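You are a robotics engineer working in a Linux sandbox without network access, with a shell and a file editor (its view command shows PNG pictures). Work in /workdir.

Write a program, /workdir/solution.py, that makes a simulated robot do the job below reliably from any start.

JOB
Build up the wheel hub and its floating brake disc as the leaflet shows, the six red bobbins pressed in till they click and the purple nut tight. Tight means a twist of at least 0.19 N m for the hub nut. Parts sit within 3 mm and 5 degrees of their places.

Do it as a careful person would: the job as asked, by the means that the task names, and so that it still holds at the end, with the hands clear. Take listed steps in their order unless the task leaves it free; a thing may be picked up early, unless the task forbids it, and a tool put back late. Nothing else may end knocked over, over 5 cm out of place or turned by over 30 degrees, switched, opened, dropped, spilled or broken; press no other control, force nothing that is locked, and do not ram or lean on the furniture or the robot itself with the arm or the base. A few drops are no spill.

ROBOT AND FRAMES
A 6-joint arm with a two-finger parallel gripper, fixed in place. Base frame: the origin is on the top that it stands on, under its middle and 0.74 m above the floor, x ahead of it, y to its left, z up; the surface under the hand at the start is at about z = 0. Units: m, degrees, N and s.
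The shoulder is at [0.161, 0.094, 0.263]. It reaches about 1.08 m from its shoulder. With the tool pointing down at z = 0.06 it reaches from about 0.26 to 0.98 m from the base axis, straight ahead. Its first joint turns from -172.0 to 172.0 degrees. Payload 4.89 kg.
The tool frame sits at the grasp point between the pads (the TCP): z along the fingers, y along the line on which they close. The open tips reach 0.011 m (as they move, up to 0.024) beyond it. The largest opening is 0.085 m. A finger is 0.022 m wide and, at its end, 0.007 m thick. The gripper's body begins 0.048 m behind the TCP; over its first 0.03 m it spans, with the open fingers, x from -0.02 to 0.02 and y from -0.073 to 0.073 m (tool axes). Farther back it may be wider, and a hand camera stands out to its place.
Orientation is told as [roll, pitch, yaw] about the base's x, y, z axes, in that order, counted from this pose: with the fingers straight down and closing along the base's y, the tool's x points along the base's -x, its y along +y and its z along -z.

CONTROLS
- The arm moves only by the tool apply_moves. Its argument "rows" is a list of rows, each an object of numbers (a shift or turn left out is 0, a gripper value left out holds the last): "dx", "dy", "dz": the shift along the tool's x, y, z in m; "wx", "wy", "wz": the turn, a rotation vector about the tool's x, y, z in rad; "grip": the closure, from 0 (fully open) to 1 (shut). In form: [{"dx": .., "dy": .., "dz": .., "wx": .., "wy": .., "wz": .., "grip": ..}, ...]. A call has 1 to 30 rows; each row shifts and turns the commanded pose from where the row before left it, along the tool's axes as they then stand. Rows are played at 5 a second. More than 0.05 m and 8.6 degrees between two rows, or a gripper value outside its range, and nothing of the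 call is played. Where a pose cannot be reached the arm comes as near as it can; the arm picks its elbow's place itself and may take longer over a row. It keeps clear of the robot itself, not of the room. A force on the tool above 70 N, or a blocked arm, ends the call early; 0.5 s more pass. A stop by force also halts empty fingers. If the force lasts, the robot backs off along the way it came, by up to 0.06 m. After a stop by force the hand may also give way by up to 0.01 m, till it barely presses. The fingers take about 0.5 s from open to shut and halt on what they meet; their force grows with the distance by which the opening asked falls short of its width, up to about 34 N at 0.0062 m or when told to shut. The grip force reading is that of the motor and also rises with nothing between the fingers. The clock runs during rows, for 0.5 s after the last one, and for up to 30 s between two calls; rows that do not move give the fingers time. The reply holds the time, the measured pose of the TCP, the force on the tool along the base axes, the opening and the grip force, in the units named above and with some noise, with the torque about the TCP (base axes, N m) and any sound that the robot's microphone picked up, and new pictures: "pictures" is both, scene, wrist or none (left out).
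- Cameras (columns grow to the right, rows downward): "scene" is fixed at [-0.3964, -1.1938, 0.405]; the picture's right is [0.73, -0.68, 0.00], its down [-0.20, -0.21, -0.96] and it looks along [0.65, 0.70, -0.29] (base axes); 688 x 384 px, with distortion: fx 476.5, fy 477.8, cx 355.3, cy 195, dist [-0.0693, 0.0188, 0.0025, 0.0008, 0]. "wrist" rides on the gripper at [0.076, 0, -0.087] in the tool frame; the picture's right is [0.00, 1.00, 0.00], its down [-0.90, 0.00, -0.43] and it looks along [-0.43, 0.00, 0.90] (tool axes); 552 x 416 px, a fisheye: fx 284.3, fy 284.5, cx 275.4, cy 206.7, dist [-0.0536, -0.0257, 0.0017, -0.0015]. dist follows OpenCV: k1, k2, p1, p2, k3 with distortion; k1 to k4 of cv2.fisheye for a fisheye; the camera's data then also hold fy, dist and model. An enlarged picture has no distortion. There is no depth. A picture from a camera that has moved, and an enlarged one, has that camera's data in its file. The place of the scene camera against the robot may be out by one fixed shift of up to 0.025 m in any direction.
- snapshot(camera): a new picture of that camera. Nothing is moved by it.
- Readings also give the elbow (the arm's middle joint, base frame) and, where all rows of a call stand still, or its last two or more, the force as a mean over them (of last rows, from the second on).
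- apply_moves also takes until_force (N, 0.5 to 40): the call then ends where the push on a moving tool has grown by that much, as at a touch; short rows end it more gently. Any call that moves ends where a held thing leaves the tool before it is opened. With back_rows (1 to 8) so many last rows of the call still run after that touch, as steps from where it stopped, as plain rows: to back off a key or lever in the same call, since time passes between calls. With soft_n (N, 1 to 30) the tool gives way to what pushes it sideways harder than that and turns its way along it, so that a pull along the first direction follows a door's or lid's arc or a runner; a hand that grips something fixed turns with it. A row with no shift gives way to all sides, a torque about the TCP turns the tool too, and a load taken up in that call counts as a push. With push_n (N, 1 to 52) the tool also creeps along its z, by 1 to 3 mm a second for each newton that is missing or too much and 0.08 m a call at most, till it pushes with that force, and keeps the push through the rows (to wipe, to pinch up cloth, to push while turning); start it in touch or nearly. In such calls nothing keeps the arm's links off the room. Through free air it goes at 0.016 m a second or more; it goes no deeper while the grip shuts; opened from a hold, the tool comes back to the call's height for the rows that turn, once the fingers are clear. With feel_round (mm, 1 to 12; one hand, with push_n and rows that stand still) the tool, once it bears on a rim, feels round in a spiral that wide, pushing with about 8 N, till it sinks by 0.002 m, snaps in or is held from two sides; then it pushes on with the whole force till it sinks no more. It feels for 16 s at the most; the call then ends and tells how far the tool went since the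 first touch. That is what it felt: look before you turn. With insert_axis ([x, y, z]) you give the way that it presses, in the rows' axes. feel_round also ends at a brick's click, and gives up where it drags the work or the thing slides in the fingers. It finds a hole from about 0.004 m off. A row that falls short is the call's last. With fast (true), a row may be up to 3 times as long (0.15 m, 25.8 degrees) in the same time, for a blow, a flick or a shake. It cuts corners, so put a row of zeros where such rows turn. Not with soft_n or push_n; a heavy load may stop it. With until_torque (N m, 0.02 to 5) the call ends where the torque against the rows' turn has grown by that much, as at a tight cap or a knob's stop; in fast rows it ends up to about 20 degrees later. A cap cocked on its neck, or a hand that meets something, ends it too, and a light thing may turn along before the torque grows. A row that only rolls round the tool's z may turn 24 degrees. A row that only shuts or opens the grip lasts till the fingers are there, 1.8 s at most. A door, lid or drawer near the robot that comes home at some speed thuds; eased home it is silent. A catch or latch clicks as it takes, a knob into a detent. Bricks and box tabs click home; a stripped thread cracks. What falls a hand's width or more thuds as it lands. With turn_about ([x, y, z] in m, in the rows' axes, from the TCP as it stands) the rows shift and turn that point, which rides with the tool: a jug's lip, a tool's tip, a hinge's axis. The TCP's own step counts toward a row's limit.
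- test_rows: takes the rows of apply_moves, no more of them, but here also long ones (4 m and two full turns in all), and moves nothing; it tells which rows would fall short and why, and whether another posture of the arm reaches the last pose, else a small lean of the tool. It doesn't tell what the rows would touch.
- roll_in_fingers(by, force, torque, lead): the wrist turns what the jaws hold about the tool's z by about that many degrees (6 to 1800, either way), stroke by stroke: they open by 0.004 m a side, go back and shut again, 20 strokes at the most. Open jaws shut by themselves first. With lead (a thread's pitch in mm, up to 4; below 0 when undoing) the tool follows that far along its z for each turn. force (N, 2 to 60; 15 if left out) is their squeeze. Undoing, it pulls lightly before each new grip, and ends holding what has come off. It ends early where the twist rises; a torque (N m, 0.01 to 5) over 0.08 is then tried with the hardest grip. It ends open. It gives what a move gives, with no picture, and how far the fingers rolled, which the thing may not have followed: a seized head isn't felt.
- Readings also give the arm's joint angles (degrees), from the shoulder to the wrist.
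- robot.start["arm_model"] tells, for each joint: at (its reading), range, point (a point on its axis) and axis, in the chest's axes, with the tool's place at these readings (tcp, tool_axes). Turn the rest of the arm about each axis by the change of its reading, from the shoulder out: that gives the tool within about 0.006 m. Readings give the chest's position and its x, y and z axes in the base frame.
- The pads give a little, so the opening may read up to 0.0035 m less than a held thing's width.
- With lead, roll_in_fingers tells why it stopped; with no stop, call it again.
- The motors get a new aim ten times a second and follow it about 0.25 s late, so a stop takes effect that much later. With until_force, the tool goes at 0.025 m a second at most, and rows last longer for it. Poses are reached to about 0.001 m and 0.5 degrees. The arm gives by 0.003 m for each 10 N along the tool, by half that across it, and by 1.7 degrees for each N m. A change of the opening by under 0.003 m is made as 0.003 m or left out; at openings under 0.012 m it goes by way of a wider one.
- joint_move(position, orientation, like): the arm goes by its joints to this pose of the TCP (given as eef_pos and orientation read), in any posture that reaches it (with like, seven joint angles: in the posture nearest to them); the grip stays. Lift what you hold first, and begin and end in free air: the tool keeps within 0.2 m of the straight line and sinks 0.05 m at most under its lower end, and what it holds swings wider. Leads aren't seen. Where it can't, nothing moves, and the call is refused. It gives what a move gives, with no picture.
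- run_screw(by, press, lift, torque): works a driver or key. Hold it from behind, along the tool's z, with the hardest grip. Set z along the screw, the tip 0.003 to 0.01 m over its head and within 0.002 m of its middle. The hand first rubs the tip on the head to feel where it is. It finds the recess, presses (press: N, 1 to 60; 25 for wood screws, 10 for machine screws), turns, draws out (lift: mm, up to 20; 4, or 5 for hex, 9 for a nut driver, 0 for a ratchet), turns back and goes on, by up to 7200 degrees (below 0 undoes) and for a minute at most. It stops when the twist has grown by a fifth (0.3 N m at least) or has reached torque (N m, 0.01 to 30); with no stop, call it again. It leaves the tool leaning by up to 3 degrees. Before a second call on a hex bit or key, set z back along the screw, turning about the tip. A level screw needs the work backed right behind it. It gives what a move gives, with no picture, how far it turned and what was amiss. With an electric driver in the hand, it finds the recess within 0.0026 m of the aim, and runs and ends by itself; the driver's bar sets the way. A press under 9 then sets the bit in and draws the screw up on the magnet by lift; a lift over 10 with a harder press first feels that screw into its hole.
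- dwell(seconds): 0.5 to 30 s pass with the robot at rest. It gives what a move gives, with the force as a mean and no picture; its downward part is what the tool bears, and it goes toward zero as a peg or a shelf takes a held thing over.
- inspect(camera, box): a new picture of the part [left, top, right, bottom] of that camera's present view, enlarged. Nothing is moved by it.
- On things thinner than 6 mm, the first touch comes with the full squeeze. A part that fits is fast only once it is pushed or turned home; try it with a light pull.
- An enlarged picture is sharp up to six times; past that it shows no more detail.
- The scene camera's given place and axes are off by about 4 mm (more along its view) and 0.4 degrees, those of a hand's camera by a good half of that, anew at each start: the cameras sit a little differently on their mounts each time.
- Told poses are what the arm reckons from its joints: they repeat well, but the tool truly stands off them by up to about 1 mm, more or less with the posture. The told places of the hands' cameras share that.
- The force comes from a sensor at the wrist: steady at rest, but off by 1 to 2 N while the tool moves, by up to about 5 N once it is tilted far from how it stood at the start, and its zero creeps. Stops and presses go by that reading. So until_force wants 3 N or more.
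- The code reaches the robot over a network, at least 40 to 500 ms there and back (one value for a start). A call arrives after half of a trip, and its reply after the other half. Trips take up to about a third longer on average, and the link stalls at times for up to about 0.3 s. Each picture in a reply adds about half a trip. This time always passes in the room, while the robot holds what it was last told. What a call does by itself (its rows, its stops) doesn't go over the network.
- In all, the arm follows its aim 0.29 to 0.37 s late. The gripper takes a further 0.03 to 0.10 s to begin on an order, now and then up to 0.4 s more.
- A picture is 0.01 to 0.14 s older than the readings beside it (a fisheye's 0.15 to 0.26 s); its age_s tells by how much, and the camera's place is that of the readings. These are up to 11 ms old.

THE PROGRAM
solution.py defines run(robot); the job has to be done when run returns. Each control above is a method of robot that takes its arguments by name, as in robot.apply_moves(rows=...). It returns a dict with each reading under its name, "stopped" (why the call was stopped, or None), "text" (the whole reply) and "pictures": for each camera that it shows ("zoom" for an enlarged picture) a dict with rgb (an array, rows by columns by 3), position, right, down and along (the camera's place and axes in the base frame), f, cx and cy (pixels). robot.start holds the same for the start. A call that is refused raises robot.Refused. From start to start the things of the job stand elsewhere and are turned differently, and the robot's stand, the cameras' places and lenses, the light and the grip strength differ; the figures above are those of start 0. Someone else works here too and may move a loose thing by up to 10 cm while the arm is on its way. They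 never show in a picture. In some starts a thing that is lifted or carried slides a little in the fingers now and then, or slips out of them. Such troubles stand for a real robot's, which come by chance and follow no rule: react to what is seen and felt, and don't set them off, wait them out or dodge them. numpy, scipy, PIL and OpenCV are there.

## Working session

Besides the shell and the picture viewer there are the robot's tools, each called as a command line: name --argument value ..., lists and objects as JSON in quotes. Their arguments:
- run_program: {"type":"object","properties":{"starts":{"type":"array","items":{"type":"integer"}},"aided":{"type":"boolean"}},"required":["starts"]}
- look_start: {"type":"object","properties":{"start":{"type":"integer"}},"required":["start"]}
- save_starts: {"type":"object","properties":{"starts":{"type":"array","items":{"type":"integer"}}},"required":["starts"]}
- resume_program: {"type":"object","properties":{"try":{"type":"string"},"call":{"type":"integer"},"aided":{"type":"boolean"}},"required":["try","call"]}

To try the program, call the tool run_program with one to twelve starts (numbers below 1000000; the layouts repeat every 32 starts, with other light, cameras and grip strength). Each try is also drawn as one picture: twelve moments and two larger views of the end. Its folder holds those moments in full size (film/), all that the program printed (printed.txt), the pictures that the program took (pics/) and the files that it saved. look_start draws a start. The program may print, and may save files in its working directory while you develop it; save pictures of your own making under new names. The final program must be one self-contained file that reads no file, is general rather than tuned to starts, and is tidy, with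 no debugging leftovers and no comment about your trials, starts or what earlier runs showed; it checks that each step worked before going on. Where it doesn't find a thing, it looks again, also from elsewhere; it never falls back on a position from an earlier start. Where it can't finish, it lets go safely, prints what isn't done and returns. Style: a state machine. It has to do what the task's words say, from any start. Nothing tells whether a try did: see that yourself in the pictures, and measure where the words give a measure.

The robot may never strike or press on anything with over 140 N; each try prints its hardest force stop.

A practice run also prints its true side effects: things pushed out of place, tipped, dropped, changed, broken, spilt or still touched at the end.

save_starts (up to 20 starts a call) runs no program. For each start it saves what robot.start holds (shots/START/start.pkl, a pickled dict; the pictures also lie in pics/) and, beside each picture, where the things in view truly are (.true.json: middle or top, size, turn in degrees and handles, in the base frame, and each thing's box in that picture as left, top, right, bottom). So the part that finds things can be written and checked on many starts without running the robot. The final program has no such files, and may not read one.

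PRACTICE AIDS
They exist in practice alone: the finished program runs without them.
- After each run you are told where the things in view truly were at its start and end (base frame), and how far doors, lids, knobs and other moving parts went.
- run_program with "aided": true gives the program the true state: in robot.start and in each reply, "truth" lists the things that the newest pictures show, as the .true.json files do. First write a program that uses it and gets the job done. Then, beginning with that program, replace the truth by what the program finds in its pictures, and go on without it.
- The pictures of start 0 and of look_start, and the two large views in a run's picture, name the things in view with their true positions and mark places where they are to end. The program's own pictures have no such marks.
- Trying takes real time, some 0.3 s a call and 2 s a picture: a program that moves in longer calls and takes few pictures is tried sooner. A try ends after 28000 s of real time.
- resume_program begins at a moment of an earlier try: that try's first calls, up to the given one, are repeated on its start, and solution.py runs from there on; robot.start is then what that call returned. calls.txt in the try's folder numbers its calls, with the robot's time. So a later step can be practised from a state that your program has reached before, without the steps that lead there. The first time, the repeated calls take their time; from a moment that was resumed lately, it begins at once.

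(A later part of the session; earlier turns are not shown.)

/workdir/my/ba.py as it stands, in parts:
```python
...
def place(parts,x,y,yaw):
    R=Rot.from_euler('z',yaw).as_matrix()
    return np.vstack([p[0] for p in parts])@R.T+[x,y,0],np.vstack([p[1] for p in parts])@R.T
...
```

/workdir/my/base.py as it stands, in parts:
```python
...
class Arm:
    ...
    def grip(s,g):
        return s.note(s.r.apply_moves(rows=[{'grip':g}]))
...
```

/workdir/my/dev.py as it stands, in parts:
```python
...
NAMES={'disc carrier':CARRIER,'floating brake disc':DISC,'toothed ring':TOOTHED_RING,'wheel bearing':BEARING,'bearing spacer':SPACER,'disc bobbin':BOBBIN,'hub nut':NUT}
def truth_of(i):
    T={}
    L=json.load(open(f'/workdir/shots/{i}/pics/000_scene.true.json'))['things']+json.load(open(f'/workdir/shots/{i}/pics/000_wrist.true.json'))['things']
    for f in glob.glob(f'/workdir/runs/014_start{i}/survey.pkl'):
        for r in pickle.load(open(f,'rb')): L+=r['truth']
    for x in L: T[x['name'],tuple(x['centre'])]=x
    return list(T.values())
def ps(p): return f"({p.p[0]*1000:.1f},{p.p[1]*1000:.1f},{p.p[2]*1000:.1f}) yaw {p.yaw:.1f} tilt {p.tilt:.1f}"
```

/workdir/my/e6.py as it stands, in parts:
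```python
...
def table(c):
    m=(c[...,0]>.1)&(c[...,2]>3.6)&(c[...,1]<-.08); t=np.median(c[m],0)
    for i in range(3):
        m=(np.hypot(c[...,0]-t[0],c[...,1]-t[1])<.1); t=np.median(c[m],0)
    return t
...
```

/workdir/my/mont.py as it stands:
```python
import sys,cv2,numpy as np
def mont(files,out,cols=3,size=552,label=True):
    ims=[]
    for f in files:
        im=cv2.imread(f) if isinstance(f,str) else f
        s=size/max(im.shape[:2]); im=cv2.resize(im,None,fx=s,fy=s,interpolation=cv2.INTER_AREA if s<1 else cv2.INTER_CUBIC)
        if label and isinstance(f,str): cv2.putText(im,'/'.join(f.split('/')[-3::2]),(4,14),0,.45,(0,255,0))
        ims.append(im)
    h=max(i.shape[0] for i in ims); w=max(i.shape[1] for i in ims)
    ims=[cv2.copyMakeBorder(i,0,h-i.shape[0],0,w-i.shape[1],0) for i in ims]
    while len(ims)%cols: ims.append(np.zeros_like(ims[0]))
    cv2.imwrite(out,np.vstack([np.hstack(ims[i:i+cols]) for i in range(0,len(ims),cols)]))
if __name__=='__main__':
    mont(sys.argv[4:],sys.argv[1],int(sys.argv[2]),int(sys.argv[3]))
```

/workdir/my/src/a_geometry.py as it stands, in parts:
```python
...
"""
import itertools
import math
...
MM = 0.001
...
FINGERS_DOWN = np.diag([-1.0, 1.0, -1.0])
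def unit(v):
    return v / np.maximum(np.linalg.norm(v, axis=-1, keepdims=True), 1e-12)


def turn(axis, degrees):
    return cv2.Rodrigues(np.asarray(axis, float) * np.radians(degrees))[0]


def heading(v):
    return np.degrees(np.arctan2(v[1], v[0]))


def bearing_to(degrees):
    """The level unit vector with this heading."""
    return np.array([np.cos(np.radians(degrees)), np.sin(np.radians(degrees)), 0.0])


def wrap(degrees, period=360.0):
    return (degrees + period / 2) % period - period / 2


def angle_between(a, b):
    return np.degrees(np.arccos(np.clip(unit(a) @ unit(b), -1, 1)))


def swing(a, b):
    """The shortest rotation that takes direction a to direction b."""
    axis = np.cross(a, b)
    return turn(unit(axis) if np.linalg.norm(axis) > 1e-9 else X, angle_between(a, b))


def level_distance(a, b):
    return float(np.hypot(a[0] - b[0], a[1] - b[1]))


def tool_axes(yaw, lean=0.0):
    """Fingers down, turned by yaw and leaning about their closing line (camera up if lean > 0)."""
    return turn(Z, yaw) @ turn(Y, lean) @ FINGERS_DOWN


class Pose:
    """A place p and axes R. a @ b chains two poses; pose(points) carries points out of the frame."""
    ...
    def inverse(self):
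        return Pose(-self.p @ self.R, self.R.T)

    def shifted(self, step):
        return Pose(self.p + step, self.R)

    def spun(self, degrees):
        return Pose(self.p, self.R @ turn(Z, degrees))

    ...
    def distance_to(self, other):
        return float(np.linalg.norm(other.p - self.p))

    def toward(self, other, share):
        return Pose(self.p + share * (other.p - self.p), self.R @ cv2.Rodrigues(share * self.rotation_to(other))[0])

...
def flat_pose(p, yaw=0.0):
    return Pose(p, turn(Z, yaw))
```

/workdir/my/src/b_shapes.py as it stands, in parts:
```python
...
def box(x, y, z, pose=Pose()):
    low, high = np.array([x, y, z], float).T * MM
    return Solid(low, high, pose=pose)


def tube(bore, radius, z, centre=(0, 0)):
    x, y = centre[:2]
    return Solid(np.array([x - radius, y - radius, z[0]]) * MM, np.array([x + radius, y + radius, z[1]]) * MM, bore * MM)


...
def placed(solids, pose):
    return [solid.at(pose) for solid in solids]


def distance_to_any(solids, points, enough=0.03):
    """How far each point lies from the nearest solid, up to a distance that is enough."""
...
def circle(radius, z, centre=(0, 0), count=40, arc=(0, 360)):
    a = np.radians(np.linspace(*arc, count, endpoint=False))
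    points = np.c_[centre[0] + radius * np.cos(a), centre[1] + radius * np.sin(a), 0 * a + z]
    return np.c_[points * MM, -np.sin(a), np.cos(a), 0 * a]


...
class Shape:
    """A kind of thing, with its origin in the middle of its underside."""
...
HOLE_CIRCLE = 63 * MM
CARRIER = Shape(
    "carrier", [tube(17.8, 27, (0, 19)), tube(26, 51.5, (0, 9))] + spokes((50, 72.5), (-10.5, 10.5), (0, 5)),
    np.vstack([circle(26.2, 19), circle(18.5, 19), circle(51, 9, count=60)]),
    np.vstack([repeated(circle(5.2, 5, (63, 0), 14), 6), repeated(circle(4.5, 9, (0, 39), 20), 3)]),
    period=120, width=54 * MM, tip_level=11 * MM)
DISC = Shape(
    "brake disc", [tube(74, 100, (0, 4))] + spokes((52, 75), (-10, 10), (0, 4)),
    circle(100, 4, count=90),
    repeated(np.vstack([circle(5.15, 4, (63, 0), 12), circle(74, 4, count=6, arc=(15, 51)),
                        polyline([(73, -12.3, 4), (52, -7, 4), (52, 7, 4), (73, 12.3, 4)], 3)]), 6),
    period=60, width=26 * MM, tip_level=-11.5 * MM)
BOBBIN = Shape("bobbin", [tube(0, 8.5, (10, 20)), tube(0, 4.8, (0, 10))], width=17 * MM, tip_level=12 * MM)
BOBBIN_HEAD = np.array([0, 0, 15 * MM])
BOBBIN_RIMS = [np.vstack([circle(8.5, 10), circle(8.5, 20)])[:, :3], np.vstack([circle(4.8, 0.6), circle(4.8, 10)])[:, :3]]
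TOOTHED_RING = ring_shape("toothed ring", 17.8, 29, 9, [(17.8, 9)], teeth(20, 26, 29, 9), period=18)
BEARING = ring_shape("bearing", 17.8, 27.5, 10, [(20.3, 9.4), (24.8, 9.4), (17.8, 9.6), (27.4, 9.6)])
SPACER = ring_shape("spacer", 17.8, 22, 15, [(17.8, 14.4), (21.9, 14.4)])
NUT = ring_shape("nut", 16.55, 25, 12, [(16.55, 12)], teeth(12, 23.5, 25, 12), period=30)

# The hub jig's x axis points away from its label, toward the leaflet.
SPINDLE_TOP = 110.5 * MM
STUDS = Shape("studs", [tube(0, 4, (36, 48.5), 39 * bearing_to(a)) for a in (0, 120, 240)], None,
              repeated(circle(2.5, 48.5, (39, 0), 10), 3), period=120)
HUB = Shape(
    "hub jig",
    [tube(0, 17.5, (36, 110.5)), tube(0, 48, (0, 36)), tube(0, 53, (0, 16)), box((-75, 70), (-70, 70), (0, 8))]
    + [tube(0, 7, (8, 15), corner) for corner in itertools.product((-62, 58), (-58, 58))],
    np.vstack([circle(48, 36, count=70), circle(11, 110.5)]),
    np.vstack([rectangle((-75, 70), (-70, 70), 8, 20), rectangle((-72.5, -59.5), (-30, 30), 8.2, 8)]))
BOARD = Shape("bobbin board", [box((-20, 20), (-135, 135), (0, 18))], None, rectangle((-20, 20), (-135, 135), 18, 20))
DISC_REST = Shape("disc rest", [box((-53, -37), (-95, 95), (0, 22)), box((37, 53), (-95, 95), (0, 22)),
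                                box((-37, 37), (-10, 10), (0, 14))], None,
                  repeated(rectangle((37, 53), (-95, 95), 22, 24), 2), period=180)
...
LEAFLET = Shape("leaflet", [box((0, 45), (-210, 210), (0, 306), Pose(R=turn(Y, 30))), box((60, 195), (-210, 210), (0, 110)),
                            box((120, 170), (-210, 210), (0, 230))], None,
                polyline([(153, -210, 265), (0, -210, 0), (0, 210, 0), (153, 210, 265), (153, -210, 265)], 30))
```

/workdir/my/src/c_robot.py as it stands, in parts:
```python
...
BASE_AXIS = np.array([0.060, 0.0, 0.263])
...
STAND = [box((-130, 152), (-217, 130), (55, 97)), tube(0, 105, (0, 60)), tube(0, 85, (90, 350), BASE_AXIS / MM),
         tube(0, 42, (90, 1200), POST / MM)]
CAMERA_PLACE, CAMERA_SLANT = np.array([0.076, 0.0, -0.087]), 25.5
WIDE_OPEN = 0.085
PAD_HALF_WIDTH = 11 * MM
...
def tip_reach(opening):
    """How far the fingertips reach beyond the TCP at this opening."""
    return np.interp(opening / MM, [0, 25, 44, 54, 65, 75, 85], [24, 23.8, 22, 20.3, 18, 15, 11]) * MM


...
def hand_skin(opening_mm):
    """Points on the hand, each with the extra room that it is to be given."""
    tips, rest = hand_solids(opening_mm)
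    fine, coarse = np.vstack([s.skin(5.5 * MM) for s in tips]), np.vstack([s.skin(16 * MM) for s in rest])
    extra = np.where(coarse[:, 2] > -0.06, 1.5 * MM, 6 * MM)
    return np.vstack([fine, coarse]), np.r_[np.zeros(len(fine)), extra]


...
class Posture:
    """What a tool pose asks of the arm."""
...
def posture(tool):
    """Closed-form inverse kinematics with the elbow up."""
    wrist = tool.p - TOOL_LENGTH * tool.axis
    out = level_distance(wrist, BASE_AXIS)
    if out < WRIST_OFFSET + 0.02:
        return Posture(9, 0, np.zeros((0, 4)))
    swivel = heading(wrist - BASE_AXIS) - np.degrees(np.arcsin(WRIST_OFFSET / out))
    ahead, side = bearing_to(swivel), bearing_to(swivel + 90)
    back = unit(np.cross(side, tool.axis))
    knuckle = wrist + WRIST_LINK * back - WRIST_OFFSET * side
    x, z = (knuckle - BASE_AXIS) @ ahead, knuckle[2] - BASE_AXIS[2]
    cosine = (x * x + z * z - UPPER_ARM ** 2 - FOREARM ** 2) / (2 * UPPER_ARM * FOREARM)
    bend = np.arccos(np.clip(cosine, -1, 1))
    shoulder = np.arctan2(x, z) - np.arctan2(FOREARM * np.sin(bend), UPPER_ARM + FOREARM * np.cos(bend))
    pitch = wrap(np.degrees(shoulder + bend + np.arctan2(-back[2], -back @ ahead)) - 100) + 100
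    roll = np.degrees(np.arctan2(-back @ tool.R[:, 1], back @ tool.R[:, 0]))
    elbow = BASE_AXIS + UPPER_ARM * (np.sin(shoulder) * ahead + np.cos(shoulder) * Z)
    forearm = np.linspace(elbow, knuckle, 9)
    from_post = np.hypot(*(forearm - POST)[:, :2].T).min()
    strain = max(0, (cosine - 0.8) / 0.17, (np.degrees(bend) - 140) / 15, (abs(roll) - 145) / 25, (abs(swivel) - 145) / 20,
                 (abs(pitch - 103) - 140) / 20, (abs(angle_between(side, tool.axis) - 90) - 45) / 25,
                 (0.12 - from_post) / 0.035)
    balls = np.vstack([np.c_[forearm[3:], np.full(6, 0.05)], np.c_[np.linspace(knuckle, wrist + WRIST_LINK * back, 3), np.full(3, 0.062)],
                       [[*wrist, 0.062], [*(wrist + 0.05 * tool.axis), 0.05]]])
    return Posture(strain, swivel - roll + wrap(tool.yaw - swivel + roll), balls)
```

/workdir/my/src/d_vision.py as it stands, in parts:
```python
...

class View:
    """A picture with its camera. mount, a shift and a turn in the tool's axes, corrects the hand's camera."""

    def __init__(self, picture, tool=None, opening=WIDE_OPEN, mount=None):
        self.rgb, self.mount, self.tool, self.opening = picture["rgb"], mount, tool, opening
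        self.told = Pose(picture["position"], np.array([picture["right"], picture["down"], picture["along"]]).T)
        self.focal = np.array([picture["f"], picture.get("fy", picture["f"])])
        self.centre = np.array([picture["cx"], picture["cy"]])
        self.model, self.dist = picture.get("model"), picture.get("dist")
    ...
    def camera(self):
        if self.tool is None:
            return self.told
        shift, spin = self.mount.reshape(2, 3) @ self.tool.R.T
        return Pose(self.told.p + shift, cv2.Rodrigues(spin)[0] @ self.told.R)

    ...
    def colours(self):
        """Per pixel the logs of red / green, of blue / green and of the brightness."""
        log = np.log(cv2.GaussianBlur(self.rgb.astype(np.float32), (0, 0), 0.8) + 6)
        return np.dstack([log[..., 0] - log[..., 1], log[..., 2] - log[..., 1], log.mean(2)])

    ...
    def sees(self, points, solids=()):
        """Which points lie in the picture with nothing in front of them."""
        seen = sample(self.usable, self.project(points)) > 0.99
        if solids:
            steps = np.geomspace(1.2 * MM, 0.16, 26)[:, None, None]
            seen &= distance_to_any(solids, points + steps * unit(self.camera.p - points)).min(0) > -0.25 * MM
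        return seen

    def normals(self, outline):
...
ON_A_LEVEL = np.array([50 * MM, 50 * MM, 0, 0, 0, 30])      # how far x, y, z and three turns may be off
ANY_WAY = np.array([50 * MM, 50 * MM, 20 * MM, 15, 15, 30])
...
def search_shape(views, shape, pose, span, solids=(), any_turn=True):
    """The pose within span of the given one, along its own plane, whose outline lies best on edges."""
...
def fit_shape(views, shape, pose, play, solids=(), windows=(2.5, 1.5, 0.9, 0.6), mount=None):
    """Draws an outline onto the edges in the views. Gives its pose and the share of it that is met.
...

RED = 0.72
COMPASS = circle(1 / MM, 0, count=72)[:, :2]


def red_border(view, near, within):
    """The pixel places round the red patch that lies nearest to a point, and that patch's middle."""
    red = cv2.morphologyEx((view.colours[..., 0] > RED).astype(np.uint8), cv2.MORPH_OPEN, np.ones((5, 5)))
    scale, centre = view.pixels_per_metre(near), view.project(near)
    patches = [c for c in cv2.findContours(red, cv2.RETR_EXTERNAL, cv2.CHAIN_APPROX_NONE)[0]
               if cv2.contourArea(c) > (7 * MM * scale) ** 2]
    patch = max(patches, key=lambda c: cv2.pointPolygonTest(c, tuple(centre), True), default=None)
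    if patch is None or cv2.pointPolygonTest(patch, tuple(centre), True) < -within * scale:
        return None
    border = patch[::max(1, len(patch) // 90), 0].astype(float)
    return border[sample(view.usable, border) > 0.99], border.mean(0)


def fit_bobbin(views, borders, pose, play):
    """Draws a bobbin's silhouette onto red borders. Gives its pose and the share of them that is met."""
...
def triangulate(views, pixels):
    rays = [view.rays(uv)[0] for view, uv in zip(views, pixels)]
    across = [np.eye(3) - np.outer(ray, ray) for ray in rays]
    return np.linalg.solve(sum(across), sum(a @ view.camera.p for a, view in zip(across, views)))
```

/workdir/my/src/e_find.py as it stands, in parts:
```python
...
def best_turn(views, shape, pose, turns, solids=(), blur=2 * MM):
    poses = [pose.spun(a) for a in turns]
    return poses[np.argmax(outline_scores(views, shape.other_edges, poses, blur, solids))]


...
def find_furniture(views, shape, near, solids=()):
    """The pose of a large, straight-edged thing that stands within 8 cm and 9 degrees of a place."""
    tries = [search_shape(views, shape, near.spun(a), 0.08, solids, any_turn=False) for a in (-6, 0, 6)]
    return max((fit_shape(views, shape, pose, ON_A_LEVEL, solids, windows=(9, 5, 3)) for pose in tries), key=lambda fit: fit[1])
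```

```bash
cd /workdir; python3 - <<'E'
p='my/src/b_shapes.py'; s=open(p).read()
s=s.replace('''BOBBIN_RIMS = [np.vstack([circle(8.5, 10), circle(8.5, 20)])[:, :3], np.vstack([circle(4.8, 0.6), circle(4.8, 10)])[:, :3]]''',
'''BOBBIN_RIMS = [np.vstack([circle(r, z) for r, z in rims])[:, :3] for rims in
               ([(8.5, 10), (8.5, 19.2), (7.7, 20)], [(4, 0), (4.8, 0.8), (4.8, 10)])]''')
s=s.replace('''# The hub jig's x axis''','''HOLE = Shape("hole", [], circle(5.15, 0))

# The hub jig's x axis''')
s=s.replace('''BOARD = Shape(''','''WALL = box((360, 500), (-1200, 1200), (0, 1500))
BOARD = Shape(''')
open(p,'w').write(s)

p='my/src/c_robot.py'; s=open(p).read()
s=s.replace('''    """Points on the hand, each with the extra room that it is to be given."""''','''    """Points on the fingertips, points on the rest of the hand, and the extra room that those get."""''')
s=s.replace('''    extra = np.where(coarse[:, 2] > -0.06, 1.5 * MM, 6 * MM)
    return np.vstack([fine, coarse]), np.r_[np.zeros(len(fine)), extra]''','''    return fine, coarse, np.where(coarse[:, 2] > -0.07, 1 * MM, 5 * MM)''')
s=s.replace("return Posture(9, 0, np.zeros((0, 4)))","return Posture(9, 0, np.array([[*wrist, 0.062]]))")
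s+='''def glide(start, end, shares):
    """Poses on the way between two tool poses, turning the way that the last joint allows."""
    spin = posture(end).yaw - posture(start).yaw
    unspun = Pose(end.p, turn(Z, -spin) @ end.R)
    poses = [start.toward(unspun, share) for share in shares]
    return [Pose(pose.p, turn(Z, spin * share) @ pose.R) for pose, share in zip(poses, shares)]


def steps_between(start, end, shift, degrees):
    """How many steps of at most this shift and turn lead from one tool pose to another."""
    angle = abs(posture(end).yaw - posture(start).yaw) + angle_between(start.axis, end.axis)
    return max(1, math.ceil(max(start.distance_to(end) / shift, angle / degrees)))


def traced(path, shift, degrees):
    """The poses along a path of tool poses, in steps of at most this shift and turn."""
    poses = [path[0]]
    for start, end in zip(path, path[1:]):
        poses += glide(start, end, np.linspace(0, 1, 1 + steps_between(start, end, shift, degrees))[1:])
    return poses


'''
open(p,'w').write(s)

p='my/src/d_vision.py'; s=open(p).read()
s=s.replace('''        if solids:
            steps = np.geomspace(1.2 * MM, 0.16, 26)[:, None, None]
            seen &= distance_to_any(solids, points + steps * unit(self.camera.p - points)).min(0) > -0.25 * MM
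        return seen
''','''        return seen & in_sight(self.camera.p, points, solids) if solids else seen
''')
s=s.replace('''class View:''','''def in_sight(eye, points, solids):
    steps = np.geomspace(1.2 * MM, 0.16, 26)[:, None, None]
    return distance_to_any(solids, points + steps * unit(eye - points), 1 * MM).min(0) > -0.25 * MM


class View:''',1)
s=s.replace('''


RED = 0.72
COMPASS''','''

COMPASS''')
s=s.replace('''    red = cv2.morphologyEx((view.colours[..., 0] > RED).astype(np.uint8), cv2.MORPH_OPEN, np.ones((5, 5)))
''','''    red = (view.colours[..., 0] > 0.68) & (view.colours[..., 0] + 0.6 * view.colours[..., 1] > 0.6)
    red = cv2.morphologyEx(red.astype(np.uint8), cv2.MORPH_OPEN, np.ones((5, 5)))
''')
s+='''def recognise_bobbin(views, near, level):
    """The pose of a bobbin that may stand or lie any way round, and how well it fits."""
    patches = [red_border(view, near, 15 * MM) for view in views]
    if any(patch is None for patch in patches):
        return Pose(near), 0.0
    borders, middles = zip(*patches)
    middle = triangulate(views, middles)
    fits = []
    for axis in [Z, -Z] + [bearing_to(a) for a in range(0, 360, 60)]:
        pose, share = fit_bobbin(views, borders, Pose(middle, swing(Z, axis)) @ Pose(-13 * MM * Z), ANY_WAY * [1, 1, 1, 2, 2, 0])
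        if pose(BOBBIN.skin)[:, 2].min() > level - 3.5 * MM:
            fits.append((pose, share))
    pose, share = max(fits, key=lambda fit: fit[1], default=(Pose(near), 0.0))
    if not 12 < pose.tilt < 168:
        plumb = Pose(pose(BOBBIN_HEAD), swing(Z, np.sign(pose.axis[2]) * Z)) @ Pose(-BOBBIN_HEAD)
        return fit_bobbin(views, borders, plumb, ANY_WAY * [1, 1, 1, 0, 0, 0])
    return pose, share


def recognise(views, shape, near, level, solids):
    """The pose of a part, from close views of the place where it is thought to be, and how well it fits."""
    if shape is BOBBIN:
        return recognise_bobbin(views, near(13 * MM * Z), level)
    return fit_shape(views, shape, search_shape(views, shape, near, 12 * MM, solids), ANY_WAY, solids)


def refit(views, shape, pose, play, solids=()):
    """Corrects a pose that is known to a few mm."""
    if shape is not BOBBIN:
        return fit_shape(views, shape, pose, play, solids, windows=(4, 2.5, 1.5, 0.9, 0.6))
    patch = red_border(views[0], pose(BOBBIN_HEAD), 4 * MM)
    return fit_bobbin(views[:1], patch[:1], pose, play) if patch and len(patch[0]) > 12 else (pose, 0.0)


'''
open(p,'w').write(s)

p='my/src/e_find.py'; s=open(p).read()
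s=s.replace('''    """The pose of a large, straight-edged thing that stands within 8 cm and 9 degrees of a place."""
    tries = [search_shape(views, shape, near.spun(a), 0.08, solids, any_turn=False) for a in (-6, 0, 6)]''','''    """The pose of a large, straight-edged thing that stands near a place, and how well it fits."""
    tries = [search_shape(views, shape, near.spun(a), span, solids, any_turn=False) for a in (-6, 0, 6) for span in (0.05, 0.13)]''')
s+='''def find_disc_rest(views, disc):
    on_table = flat_pose(disc.p - 22 * MM * Z)
    pose = best_turn(views, DISC_REST, on_table, np.arange(0, 180, 2), placed(DISC.solids, disc))
    return fit_shape(views, DISC_REST, pose, ON_A_LEVEL, placed(DISC.solids, disc), windows=(6, 4, 2))


'''
open(p,'w').write(s)
E
cat > my/src/g_plan.py <<'E'
# ---------------------------------------------------------------------------------------------
# What stands where, and planning round it
# ---------------------------------------------------------------------------------------------

HOVER = 0.04                # the hand takes its last look this far short of a grasp
LEAST_ROOM = 1.5 * MM       # between the hand and anything that it is not to touch
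TRAVEL_ROOM = 14 * MM
TRAVEL_HEIGHT = 0.035       # of the lowest point that moves across the table
DISC_SAG = 3.7              # of the disc when it is held by its rim


@dataclass(eq=False)
class Part:
    shape: Shape
    pose: Pose
    examined: bool = False
    fitted: bool = False

    @property
    def solids(self):
        any_way_round = self.shape is BOBBIN and not self.examined
        return placed([tube(0, 14, (0, 30))] if any_way_round else self.shape.solids, self.pose)

    @property
    def middle(self):
        return self.pose(Z * self.shape.height / 2)


@dataclass
class Bench:
    """What is known to stand on the table."""
    hub: Pose
    furniture: dict = field(default_factory=dict)
    parts: list = field(default_factory=list)
    edge: np.ndarray = None

    @property
    def level(self):
        return self.hub.p[2]

    def solids(self, *without):
        solids = STAND + placed(HUB.solids + STUDS.solids + [WALL], self.hub)
        for shape, pose in self.furniture.items():
            solids += placed(shape.solids, pose)
        return solids + [solid for part in self.parts if part not in without for solid in part.solids]

    def loose(self, shape=None):
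        return [part for part in self.parts if not part.fitted and shape in (None, part.shape)]

    def fitted(self, shape=None):
        return [part for part in self.parts if part.fitted and shape in (None, part.shape)]

    def from_hub(self, point):
        return level_distance(point, self.hub.p)

    def from_edge(self, point):
        return cv2.pointPolygonTest(self.edge, (float(point[0]), float(point[1])), True)

    def crowds_hub(self, part):
        """Whether a part lies where the fitted disc would keep the hand from it."""
        return self.from_hub(part.middle) < DISC.radius + max(part.shape.radius, 0.024) + 0.012

    def seats(self, shape):
        """The poses in which a part of this kind counts as fitted next."""
        if shape is CARRIER:
            return [self.hub.shifted(36 * MM * Z).spun(a) for a in (30, 150, 270)]
        if shape is DISC:
            return [flat_pose(self.hub.p + 41 * MM * Z, self.fitted(CARRIER)[0].pose.yaw + a) for a in range(0, 360, 60)]
        if shape is BOBBIN:
            disc = self.fitted(DISC)[0].pose
            holes = [disc(HOLE_CIRCLE * bearing_to(a)) - 6 * MM * Z for a in range(0, 360, 60)]
            places = [hole for hole in holes if all(level_distance(hole, b.pose.p) > 0.02 for b in self.fitted(BOBBIN))]
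        else:
            stack = sum(part.shape.height for part in self.fitted() if part.shape not in (DISC, BOBBIN))
            places = [self.hub.p + (36 * MM + stack) * Z]
        return [flat_pose(place, a) for place in places for a in range(0, 360, 15)]

    def free_spots(self, part, count=5):
        """Places on the table, nearest first, with room for a part and for the fingers round it."""
        steps = np.arange(-0.6, 0.6, 0.02)
        spots = np.array([self.hub((x, y, 0)) for x in steps for y in steps])
        room = np.min([distance_to_any(self.solids(part), spots + z * Z, 0.2) for z in (0.01, 0.06)], axis=0)
        out, radius = np.hypot(*(spots - BASE_AXIS)[:, :2].T), max(part.shape.radius, 0.02)
        cost = np.linalg.norm(spots - part.middle, axis=1) + 8 * np.maximum(0, radius + 0.06 - room)
        good = (room > radius + 0.025) & (out > 0.33) & (out < 0.82) & (np.linalg.norm(spots - self.hub.p, axis=1) > radius + 0.15)
        chosen = []
        for spot in spots[good][np.argsort(cost[good])]:
            if self.from_edge(spot) > radius + 0.07 and all(math.dist(spot, other) > 0.05 for other in chosen):
                chosen.append(spot)
                if len(chosen) == count:
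                    break
        return chosen

    def lift_over(self, pose):
        """How far a part has to rise from a pose to be free to travel."""
        round_spindle = self.from_hub(pose.p) < 0.045 and pose.p[2] > self.level + 0.03
        return self.level + SPINDLE_TOP + 10 * MM - pose.p[2] if round_spindle else HOVER - 10 * MM


@dataclass
class Load:
    """A part in the hand; grip is its pose in the tool's frame."""
    part: Part
    grip: Pose

    def tool_for(self, pose):
        return pose @ self.grip.inverse()


@dataclass
class Berth:
    """A tool pose with room for the fingers to open, and the way in or out."""
    tool: Pose
    opening: float
    back: np.ndarray
    cost: float

    @property
    def hover(self):
        return self.tool.shifted(self.back)


class Room:
    """The free space on a bench, with some of its parts left out."""

    def __init__(self, bench, *without):
        self.bench, self.level, self.solids = bench, bench.level, bench.solids(*without)

    def for_hand(self, tool, opening):
        """The least gap round the hand and the arm; negative if they cannot be there."""
        stance = posture(tool)
        tips, rest, extra = hand_skin(round(opening / MM))
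        tips, rest, balls = tool(tips), tool(rest), stance.balls
        if stance.strain >= 1 or tips[:, 2].min() < self.level + 0.6 * MM:
            return -1.0
        gaps = [np.minimum(distance_to_any(self.solids, points, enough), points[:, 2] - self.level) - size
                for points, size, enough in ((rest, extra, 0.025), (balls[:, :3], balls[:, 3], 0.09))]
        return min(distance_to_any(self.solids, tips, 0.02).min(), *(gap.min() for gap in gaps))

    def for_load(self, tool, load):
        return distance_to_any(self.solids, (tool @ load.grip)(load.part.shape.skin), 0.02).min() if load else 1.0

    def berth(self, tool, width, backs):
        """The best way for the fingers to come to something of this width or to leave it, or None."""
        shut, best = self.for_hand(tool, width), None
        if shut < LEAST_ROOM:
            return None
        for (rank, back), gap in itertools.product(enumerate(backs), (7 * MM, 4.5 * MM, 2.5 * MM)):
            room = shut
            for share in np.linspace(0, 1, 2 + int(np.linalg.norm(back) / 0.015)):
                if room >= LEAST_ROOM:
                    room = min(room, self.for_hand(tool.shifted(share * back), width + 2 * gap))
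            cost = 3 * max(0, 7 - min(room, gap) / MM) + max(0, 7 - gap / MM) + 2 * rank
            if room >= LEAST_ROOM and (best is None or cost < best.cost):
                best = Berth(tool, width + 2 * gap, back, cost)
            if best and best.cost < 3:
                break
        return best

    def way_out(self, tool, load):
        """The tool poses that lift a part clear, sliding it first if something overhangs it, or None."""
        pose, width = load.part.pose, load.part.shape.width
        least = min(2.5 * MM, distance_to_any(self.solids, pose(load.part.shape.skin)).min() - 0.7 * MM)
        lift, eased = self.bench.lift_over(pose) * Z, load.tool_for(pose.shifted(4.5 * MM * Z))
        slides = [far * MM * bearing_to(a) for far in (15, 30, 50, 80) for a in range(0, 360, 30)]
        for slide in [0 * Z] + slides:
            path = [eased, eased.shifted(slide), eased.shifted(slide + lift)]
            poses = traced(path, 5 * MM, 5)[::-1]
            if (self.for_load(path[-1], load) > 3 * MM and all(self.for_load(p, load) >= least for p in poses)
                    and all(self.for_hand(p, width) >= LEAST_ROOM / 2 for p in poses[::2])):
                return [tool] + (path if slide.any() else path[::2])
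        return None

    def routes(self, start, end, opening, load=None):
        """Clear paths from one tool pose to another, the lowest and shortest first."""
        def gap(tool):
            return min(self.for_hand(tool, opening), self.for_load(tool, load))

        def clear(tool):
            """Room is to grow with the distance from either end."""
            return gap(tool) >= min(TRAVEL_ROOM, *(room - 1 * MM + 0.15 * tool.distance_to(at) for at, room in ends))

        def raised(tool, height):
            points = [tool(hand_skin(round(opening / MM))[0])] + ([(tool @ load.grip)(load.part.shape.skin)] if load else [])
            return tool.shifted(max(0, self.level + height - np.vstack(points)[:, 2].min()) * Z)

        ends = [(start, max(gap(start), -2 * MM)), (end, max(gap(end), 0))]
        outward = unit(((start.p + end.p) / 2 - BASE_AXIS) * [1, 1, 0])
        detours = [0 * Z] + [far * (turn(Z, a) @ outward) for far in (0.1, 0.2) for a in (0, 90, 180, 270)]
        options = itertools.product(TRAVEL_HEIGHT + np.array([0, 0.02, 0.04, 0.065, 0.095, 0.14, 0.2, 0.28]), detours)
        for height, detour in sorted(options, key=lambda option: option[0] + np.linalg.norm(option[1])):
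            a, b = raised(start, height), raised(end, height)
            via = [glide(a, b, [0.5])[0].shifted(detour)] if detour.any() else []
            path = [start] + [a] * (a.distance_to(start) > MM) + via + [b] * (b.distance_to(end) > MM) + [end]
            poses = traced(path, 12 * MM, 7)[1:]
            if all(map(clear, poses[::5] + poses)):
                yield path

    def viewpoints(self, here, target, radius, distance, slants, taken=()):
        """Tool poses, best first, that show a place from a side unlike those of the poses already taken."""
        marks = target + 4 * MM * Z + circle(radius / MM, 0, count=8)[:, :3]
        here_yaw, options = posture(here).yaw, []
        for yaw, (rank, slant), farther in itertools.product(range(0, 360, 15), enumerate(slants), (0, 0.05, 0.11)):
            axes = tool_axes(yaw, CAMERA_SLANT - slant)
            eye = target + (distance + farther) * (turn(Z, yaw) @ turn(Y, -slant) @ Z)
            tool = Pose(eye - axes @ CAMERA_PLACE, axes)
            stance = posture(tool)
            if stance.strain < 0.9:
                alike = sum(max(0, 75 - abs(wrap(yaw - other.yaw))) for other in taken)
                cost = 2 * alike + 15 * rank + 400 * farther + 40 * stance.strain + 0.12 * abs(stance.yaw - here_yaw)
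                options.append((cost, eye, tool))

        def judged(cost, eye, tool):
            if self.for_hand(tool, WIDE_OPEN) < TRAVEL_ROOM or self.for_hand(tool, 0) < 5 * MM or tool.p[2] < self.level + 0.06:
                return None
            return cost + 150 * (1 - in_sight(eye, marks, self.solids).mean()), tool

        return best_first(options, judged)


def best_first(options, judged):
    """Goes through (cost, ...) options lazily. judged may raise an option's cost or rule it out."""
    waiting, order = [], itertools.count()
    for option in sorted(options, key=lambda option: option[0]):
        while waiting and waiting[0][0] <= option[0]:
            yield heapq.heappop(waiting)[2]
        verdict = judged(*option)
        if verdict:
            heapq.heappush(waiting, (verdict[0], next(order), verdict[1]))
    while waiting:
        yield heapq.heappop(waiting)[2]


def lean_of(tool):
    return angle_between(tool.axis, -Z)


def grip_frames(part):
    """Frames on a part: the fingertips reach down to the origin and close along the y axis."""
    pose, shape = part.pose, part.shape
    if shape is DISC:
        pinch = Pose((0, 87 * MM, shape.tip_level))
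        return [(pose.spun(a) @ pinch).spun(flip) for a in range(0, 360, 60) for flip in (0, 180)]
    if pose.tilt < 40:
        return [(pose @ Pose(shape.tip_level * Z)).spun(a) for a in range(0, 360, 15)]
    if shape is not BOBBIN:
        return []
    if pose.tilt > 140:
        return [Pose(pose(18.3 * MM * Z), swing(Z, -pose.axis)).spun(a) for a in range(0, 360, 15)]
    return [flat_pose(pose(BOBBIN_HEAD) - depth * MM * Z, heading(pose.axis) + flip) for depth in (6.8, 4.5) for flip in (0, 180)]


def grasp_tool(frame, lean, width, cornered=0.27):
    """The tool pose for a grip frame. A leaning hand takes the part near the low corner of its pads."""
    along_pad = np.clip(cornered * lean, -8, 8) * MM
    axes = tool_axes(0, lean)
    raised = (PAD_HALF_WIDTH - abs(along_pad)) * abs(np.sin(np.radians(lean)))
    return frame @ Pose(raised * Z - axes @ [-along_pad, 0, tip_reach(width)], axes)


def load_of(part, tool):
    """How a part will sit in the hand once it is lifted."""
    pose = part.pose
    if part.shape is DISC:
        pinch = tool(8 * MM * Z)
        sag = Pose(pinch, turn(unit(np.cross(Z, pose.p - pinch)), DISC_SAG))
        pose = sag @ pose.shifted(-pinch)
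    return Load(part, tool.inverse() @ pose)


def resting_poses(load, tool, spots):
    """Poses on the spots in which to set a part down: upright, or toppling if it is on its head."""
    pose = tool @ load.grip
    toppling = pose.tilt > 140
    axes = (turn(tool.R[:, 1], 72) if toppling else swing(pose.axis, Z)) @ pose.R
    lift = -(load.part.shape.skin @ axes[2]).min() + (3.5 * MM if toppling else 0)
    return [Pose(spot + lift * Z, turn(Z, a) @ axes) for spot in spots for a in range(0, 360, 20)]


def placings(room, load, here, goals, most_lean):
    """The goals, best first, at which the hand has room to let go, each with its berth."""
    def judged(cost, goal, tool):
        backs = [room.bench.lift_over(goal) * Z]
        berth = room.berth(tool, load.part.shape.width, backs)
        return berth and (cost + berth.cost, (goal, berth))

    options, here_yaw = [], posture(here).yaw
    for goal in goals:
        tool = load.tool_for(goal)
        stance = posture(tool) if lean_of(tool) <= most_lean else None
        if stance and stance.strain < 0.9:
            cost = 20 * stance.strain + 0.03 * abs(stance.yaw - here_yaw) + 30 * here.distance_to(tool)
            options.append((cost, goal, tool))
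    return best_first(options, judged)


@dataclass
class Errand:
    """A part that is to be fitted, or else set down at one of some spots."""
    part: Part
    spots: list = None

    def placings(self, room, load, tool):
        if self.spots is not None:
            return placings(room, load, tool, resting_poses(load, tool, self.spots), 66)
        most_lean = 26 if self.part.shape in (DISC, CARRIER) else 13
        return placings(room, load, tool, room.bench.seats(self.part.shape), most_lean)

    def grasps(self, room, here):
        """The berths, best first, from which the part can be lifted and brought to a goal."""
        part, here_yaw = self.part, posture(here).yaw
        upright = part.pose.tilt < 40
        if upright:
            leans = [(lean, 0.27) for lean in (0, 10, -10, 20, -20, 30, -30, 40, -40)]
        else:
            leans = [(lean, cornered) for lean in (-8, -15, -28, -35, -45, 45) for cornered in (0.1, 0.17)]
        options = []
        for frame, (lean, cornered) in itertools.product(grip_frames(part), leans):
            tool = grasp_tool(frame, lean, part.shape.width, cornered)
            stance = posture(tool)
            if stance.strain < 0.9:
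                options.append((abs(lean) * (1 if upright else 0.2) + 20 * stance.strain + 0.02 * abs(stance.yaw - here_yaw), tool))

        def judged(cost, tool):
            load = load_of(part, tool)
            berth = room.berth(tool, part.shape.width, [-HOVER * tool.axis, HOVER * Z][:1 + (lean_of(tool) > 5)])
            placing = berth and next(self.placings(room, load, tool), None)
            path = placing and room.way_out(tool, load)
            return path and (cost + berth.cost + placing[1].cost + 200 * level_distance(path[1].p, path[-1].p), berth)

        return best_first(options, judged)


E
sed -i 's/^import itertools/import heapq\nimport itertools/' my/src/a_geometry.py
cat > my/tp.py <<'E'
from dev import *
import time
def bench_of(i):
    T=truth_of(i)
    bs=[flat_pose([*x['centre'][:2],0],x['yaw']+90) for x in T if x['name']=='bobbin board']
    if not bs: return None
    hub=bs[0]@Pose((.15,0,0))
    lt=[flat_pose([*x['centre'][:2],0],x['yaw']+90)@Pose((-.0965,0,0)) for x in T if x['name']=='leaflet'] or [hub@Pose((.162,0,0))]
    B=Bench(hub,{BOARD:bs[0],LEAFLET:lt[0]})
    for x in T:
        if x['name']=='disc rest': B.furniture[DISC_REST]=flat_pose([*x['centre'][:2],0],x['yaw'])
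        if x['name'] in NAMES:
            sh=NAMES[x['name']]; c=np.array(x['centre'])
            if x['tilt']>20:
                R=turn(Z,x['yaw'])@turn(Y,x['tilt']); p=Pose(c,R)@Pose((0,0,-.01)); p=p.shifted(-Z*p(sh.skin)[:,2].min())
            else: p=flat_pose([*c[:2],max(0,x['foot_top_z'][0])],x['yaw'])
            B.parts.append(Part(sh,p,True))
    B.edge=hub(np.array([[-.44,-.6,0],[.35,-.6,0],[.35,.5,0],[-.44,.5,0]]))[:,None,:2].astype(np.float32)
    return B
def do(B,e,here,log):
    room=Room(B,e.part); t=time.time()
    g=next(e.grasps(room,here),None)
    if not g: log.append(f"[no {'park' if e.spots else 'fit'} {e.part.shape.name} {time.time()-t:.0f}s]"); return None
    load=load_of(e.part,g.tool); out=room.way_out(g.tool,load)
    v=[]
    for k in range(2): v.append(next(room.viewpoints(here,e.part.middle,e.part.shape.radius,.18,(40,50,28),v)))
    r1=next(Room(B).routes(v[1],g.hover,g.opening),None)
    goal,b=next(e.placings(room,load,out[-1]))
    r2=next(room.routes(out[-1],b.hover,e.part.shape.width,load),None)
    s=f"{'P:' if e.spots else ''}{e.part.shape.name[:4]}"
    if lean_of(g.tool)>1 or lean_of(b.tool)>5: s+=f" l{lean_of(g.tool):.0f}>{lean_of(b.tool):.0f}"
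    if g.cost>8 or b.cost>8: s+=f" c{g.cost:.0f}>{b.cost:.0f}"
    if len(out)>3: s+=f" slide{level_distance(out[1].p,out[-1].p)*1000:.0f}"
    if abs(wrap(v[0].yaw-v[1].yaw))<55: s+=f" v{abs(wrap(v[0].yaw-v[1].yaw)):.0f}"
    if not r1: s+=' NOROUTE1'
    if not r2: s+=' NOROUTE2'
    if time.time()-t>4: s+=f" {time.time()-t:.0f}s"
    log.append(s)
    e.part.pose=goal; e.part.fitted=e.spots is None
    if 100<goal.tilt<140: e.part.pose=Pose([*goal.p[:2],.0085],turn(Z,heading(goal.axis))@turn(Y,90))
    return b.hover
if __name__=='__main__':
  for i in map(int,sys.argv[1:]):
    B=bench_of(i)
    if not B: continue
    here=Pose([.5,0,.35],FINGERS_DOWN); log=[]; t0=time.time()
    for p in sorted(B.loose(),key=lambda p:-p.pose.p[2]):
        if p.shape not in(DISC,CARRIER) and B.crowds_hub(p): here=do(B,Errand(p,B.free_spots(p)),here,log) or here
    for sh in [CARRIER,DISC]+[BOBBIN]*6+[TOOTHED_RING,BEARING,SPACER,BEARING,NUT]:
        p=B.loose(sh)[0]
        for k in range(4):
            h=(p.pose.tilt<40 and do(B,Errand(p),here,log)) or do(B,Errand(p,B.free_spots(p)),here,log)
            if not h: log.append('STUCK '+ps(B.hub.inverse()@p.pose)); p.pose=B.seats(sh)[0]; p.fitted=True; break
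            here=h
            if p.fitted: break
    print(i,' | '.join(log),f'{time.time()-t0:.0f}s',flush=True)
E
timeout 550 python3 my/tp.py 0 3 4
```

```text
0 P:bobb l30>30 | P:bobb | carr c0>10 | brak c0>11 | [no fit bobbin 0s] | P:bobb l40>40 v45 | [no fit bobbin 0s] | P:bobb l40>40 v45 | [no fit bobbin 0s] | P:bobb l40>40 v45 | [no fit bobbin 0s] | P:bobb l40>40 v45 | [no fit bobbin 0s] | P:bobb l40>40 v45 | [no fit bobbin 0s] | P:bobb l40>40 v45 | [no fit bobbin 0s] | P:bobb l40>40 v45 | [no fit bobbin 0s] | P:bobb l40>40 v45 | [no fit bobbin 0s] | P:bobb l40>40 v45 | [no fit bobbin 0s] | P:bobb l40>40 v45 | [no fit bobbin 0s] | P:bobb l40>40 v45 | [no fit bobbin 0s] | P:bobb l40>40 v45 | [no fit bobbin 0s] | P:bobb l40>40 v45 | [no fit bobbin 0s] | P:bobb l40>40 v45 | [no fit bobbin 0s] | P:bobb l40>40 v45 | [no fit bobbin 0s] | P:bobb l40>40 v45 | [no fit bobbin 0s] | P:bobb l40>40 v45 | [no fit bobbin 0s] | P:bobb l40>40 v45 | [no fit bobbin 0s] | P:bobb l40>40 v45 | [no fit bobbin 0s] | P:bobb l40>41 v45 | [no fit bobbin 0s] | P:bobb l41>47 v45 | [no fit bobbin 0s] | P:bobb l34>60 v45 | [no fit bobbin 1s] | [no park bobbin 1s] | STUCK (-280.0,0.0,0.2) yaw -225.3 tilt 0.0 | toot l10>10 c0>11 NOROUTE2 12s | bear l10>10 c0>16 7s | spac l10>10 c0>16 6s | bear 4s | nut c0>16 12s 65s
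3 P:bobb l28>44 | P:bobb c9>0 | carr c0>10 | brak c0>11 | bobb l10>10 c0>15 18s | P:bobb l28>62 | bobb c0>15 75s | bobb c0>15 75s | bobb c0>15 64s | bobb c0>15 38s | bobb c0>15 20s | toot c0>14 42s | bear l10>10 c0>16 9s | spac c0>16 18s | bear | nut l10>10 c0>16 371s
```

```bash
cd /workdir; cat my/reach2.py; python3 - <<'E'
import pickle
d=pickle.load(open('runs/008_start0/reach.pkl','rb')); print(type(d),len(d)); print(d[0]); print(d[5])
d=pickle.load(open('my/reach_pts.pkl','rb')); print(type(d),len(d)); print(d[0])
E
```

```text
import sys; sys.path.insert(0,'my')
from reach import *
import subprocess; subprocess.run('python3 my/reach.py >/dev/null',shell=True)
out=pickle.load(open('my/reach_pts.pkl','rb'))
def fe(f,uv,s):
    p=load(f); K=np.array([[p['f'],0,p['cx']],[0,p['fy'],p['cy']],[0,0,1]]); u=np.array([[uv]],float)*s
    x=(cv2.fisheye.undistortPoints(u,K,p['dist']) if p['model']=='fisheye' else cv2.undistortPoints(u,K,p['dist']))[0,0]
    d=x[0]*p['right']+x[1]*p['down']+p['along']; return p['position'],d/np.linalg.norm(d)
def X(rs):
    A=sum(np.eye(3)-np.outer(d,d) for c,d in rs); return np.linalg.solve(A,sum((np.eye(3)-np.outer(d,d))@c for c,d in rs)).round(3)
s=552/688; f=lambda i:f'runs/007_start0/pics/{i:03d}_wrist.png'
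print('corner',X([fe(f(76),(237,69),s),fe(f(78),(899-688,231),s),fe(f(79),(1722-1376,283),s),fe(f(81),(415,909-518),s)]))
print('corner2',X([fe(f(76),(141,309),s),fe(f(78),(1062-688,395),s)]))
c,d=fe(f(81),(135,824-518),s); print(c+d*(0.1-c[2])/d[2])
for i,uv in((76,(112,265)),(78,(1018-688,398)),(79,(1750-1376,442))):
    c,d=fe(f(i),uv,s); print('post',c+d*(0.105-c[2])/d[2])
np.set_printoptions(precision=3,suppress=True,linewidth=200)
def segd(a,b,P):
    t=np.linspace(0,1,20)[:,None]; return np.hypot(*((a+t*(b-a))[:,:2]-P).T).min()
P=np.array([-0.082,-0.173])
rows=[]
for why,p,R in out:
    q,g=ik(p,R); rows.append((why[:2],q,segd(g['E'],g['F'],P),p,R,g))
for w in ('th','ok'):
    print(w)
    for r in sorted([r for r in rows if r[0]==w and (w=='th' or r[2]<.095 or r[1][2]>152)],key=lambda r:r[1][2])[::3 if w=="th" else 1]: print(r[1].round(0),round(r[2],3),r[3],r[4][:,2].round(2),r[4][:2,0].round(2))
<class 'list'> 500
(array([ 0.06604493, -0.54996678,  0.06      ]), array([ 0.06429837, -0.39106488,  0.06      ]), array([[ 0.2742711 , -0.96165241,  0.        ],
       [-0.96165241, -0.2742711 ,  0.        ],
       [ 0.        ,  0.        , -1.        ]]), 11, 30, "would fall short: row 30 (row 30: the arm would meet the robot's body; short by 0.007 m and 0.0 degrees; another posture of the arm reaches the last pose)")
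(array([ 0.17385876, -0.53808566,  0.2       ]), array([ 0.14415902, -0.39772751,  0.2       ]), array([[-0.95540113,  0.29531114,  0.        ],
       [ 0.29531114,  0.95540113,  0.        ],
       [ 0.        ,  0.        , -1.        ]]), 5, 30, 'every row is in reach')
<class 'list'> 405
("the arm would meet the robot's body", array([ 0.06434433, -0.39524651,  0.06      ]), array([[ 0.2742711 , -0.96165241,  0.        ],
       [-0.96165241, -0.2742711 ,  0.        ],
       [ 0.        ,  0.        , -1.        ]]))
```

```bash
cd /workdir; cat > my/t2.py <<'E'
from dev import *
import collections
d=pickle.load(open('my/reach_pts.pkl','rb'))
res=collections.defaultdict(list)
for why,p,R in d:
    t=Pose(p,R); s=posture(t)
    tips,rest,extra=hand_skin(85)
    g=min((distance_to_any(STAND,t(rest))-extra).min(),(distance_to_any(STAND,s.balls[:,:3],.1)-s.balls[:,3]).min())
    res[why].append((s.strain,g,p,lean_of(t),t.yaw))
for w,L in res.items():
    a=np.array([(x[0],x[1]) for x in L]); print(w,len(L),'strain pct',np.percentile(a[:,0],[0,10,50,90,100]).round(2),'model ok',((a[:,0]<.9)&(a[:,1]>.0015)).mean().round(2))
    if w!='ok':
        for x in L:
            if x[0]<.9 and x[1]>.0015: print('    ',round(x[0],2),round(x[1],3),x[2].round(3),round(x[3]),round(x[4]))
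for z in (.02,.06,.1,.15,.25): print(z,[round(posture(Pose([x,-.582,z],tool_axes(-90))).strain,2) for x in (-.1,-.06,-.027,0,.05)])
E
python3 my/t2.py
```

```text
the arm would meet the robot's body 106 strain pct [0.37 1.01 1.27 1.39 1.82] model ok 0.02
     0.48 0.012 [ 0.155 -0.253  0.06 ] 38 62
     0.37 0.025 [ 0.231 -0.128  0.2  ] 26 3
ok 297 strain pct [0.   0.   0.21 0.98 1.43] model ok 0.84
joint 6 at its end (1 is at the shoulder) 2 strain pct [1.23 1.24 1.29 1.34 1.35] model ok 0.0
0.02 [np.float64(1.47), np.float64(1.23), np.float64(0.97), np.float64(0.73), np.float64(0.22)]
0.06 [np.float64(1.98), np.float64(1.67), np.float64(1.36), np.float64(1.1), np.float64(0.57)]
0.1 [np.float64(2.19), np.float64(1.8), np.float64(1.48), np.float64(1.21), np.float64(0.72)]
0.15 [np.float64(2.18), np.float64(1.81), np.float64(1.48), np.float64(1.21), np.float64(0.71)]
0.25 [np.float64(2.18), np.float64(1.81), np.float64(1.48), np.float64(1.21), np.float64(0.72)]
```

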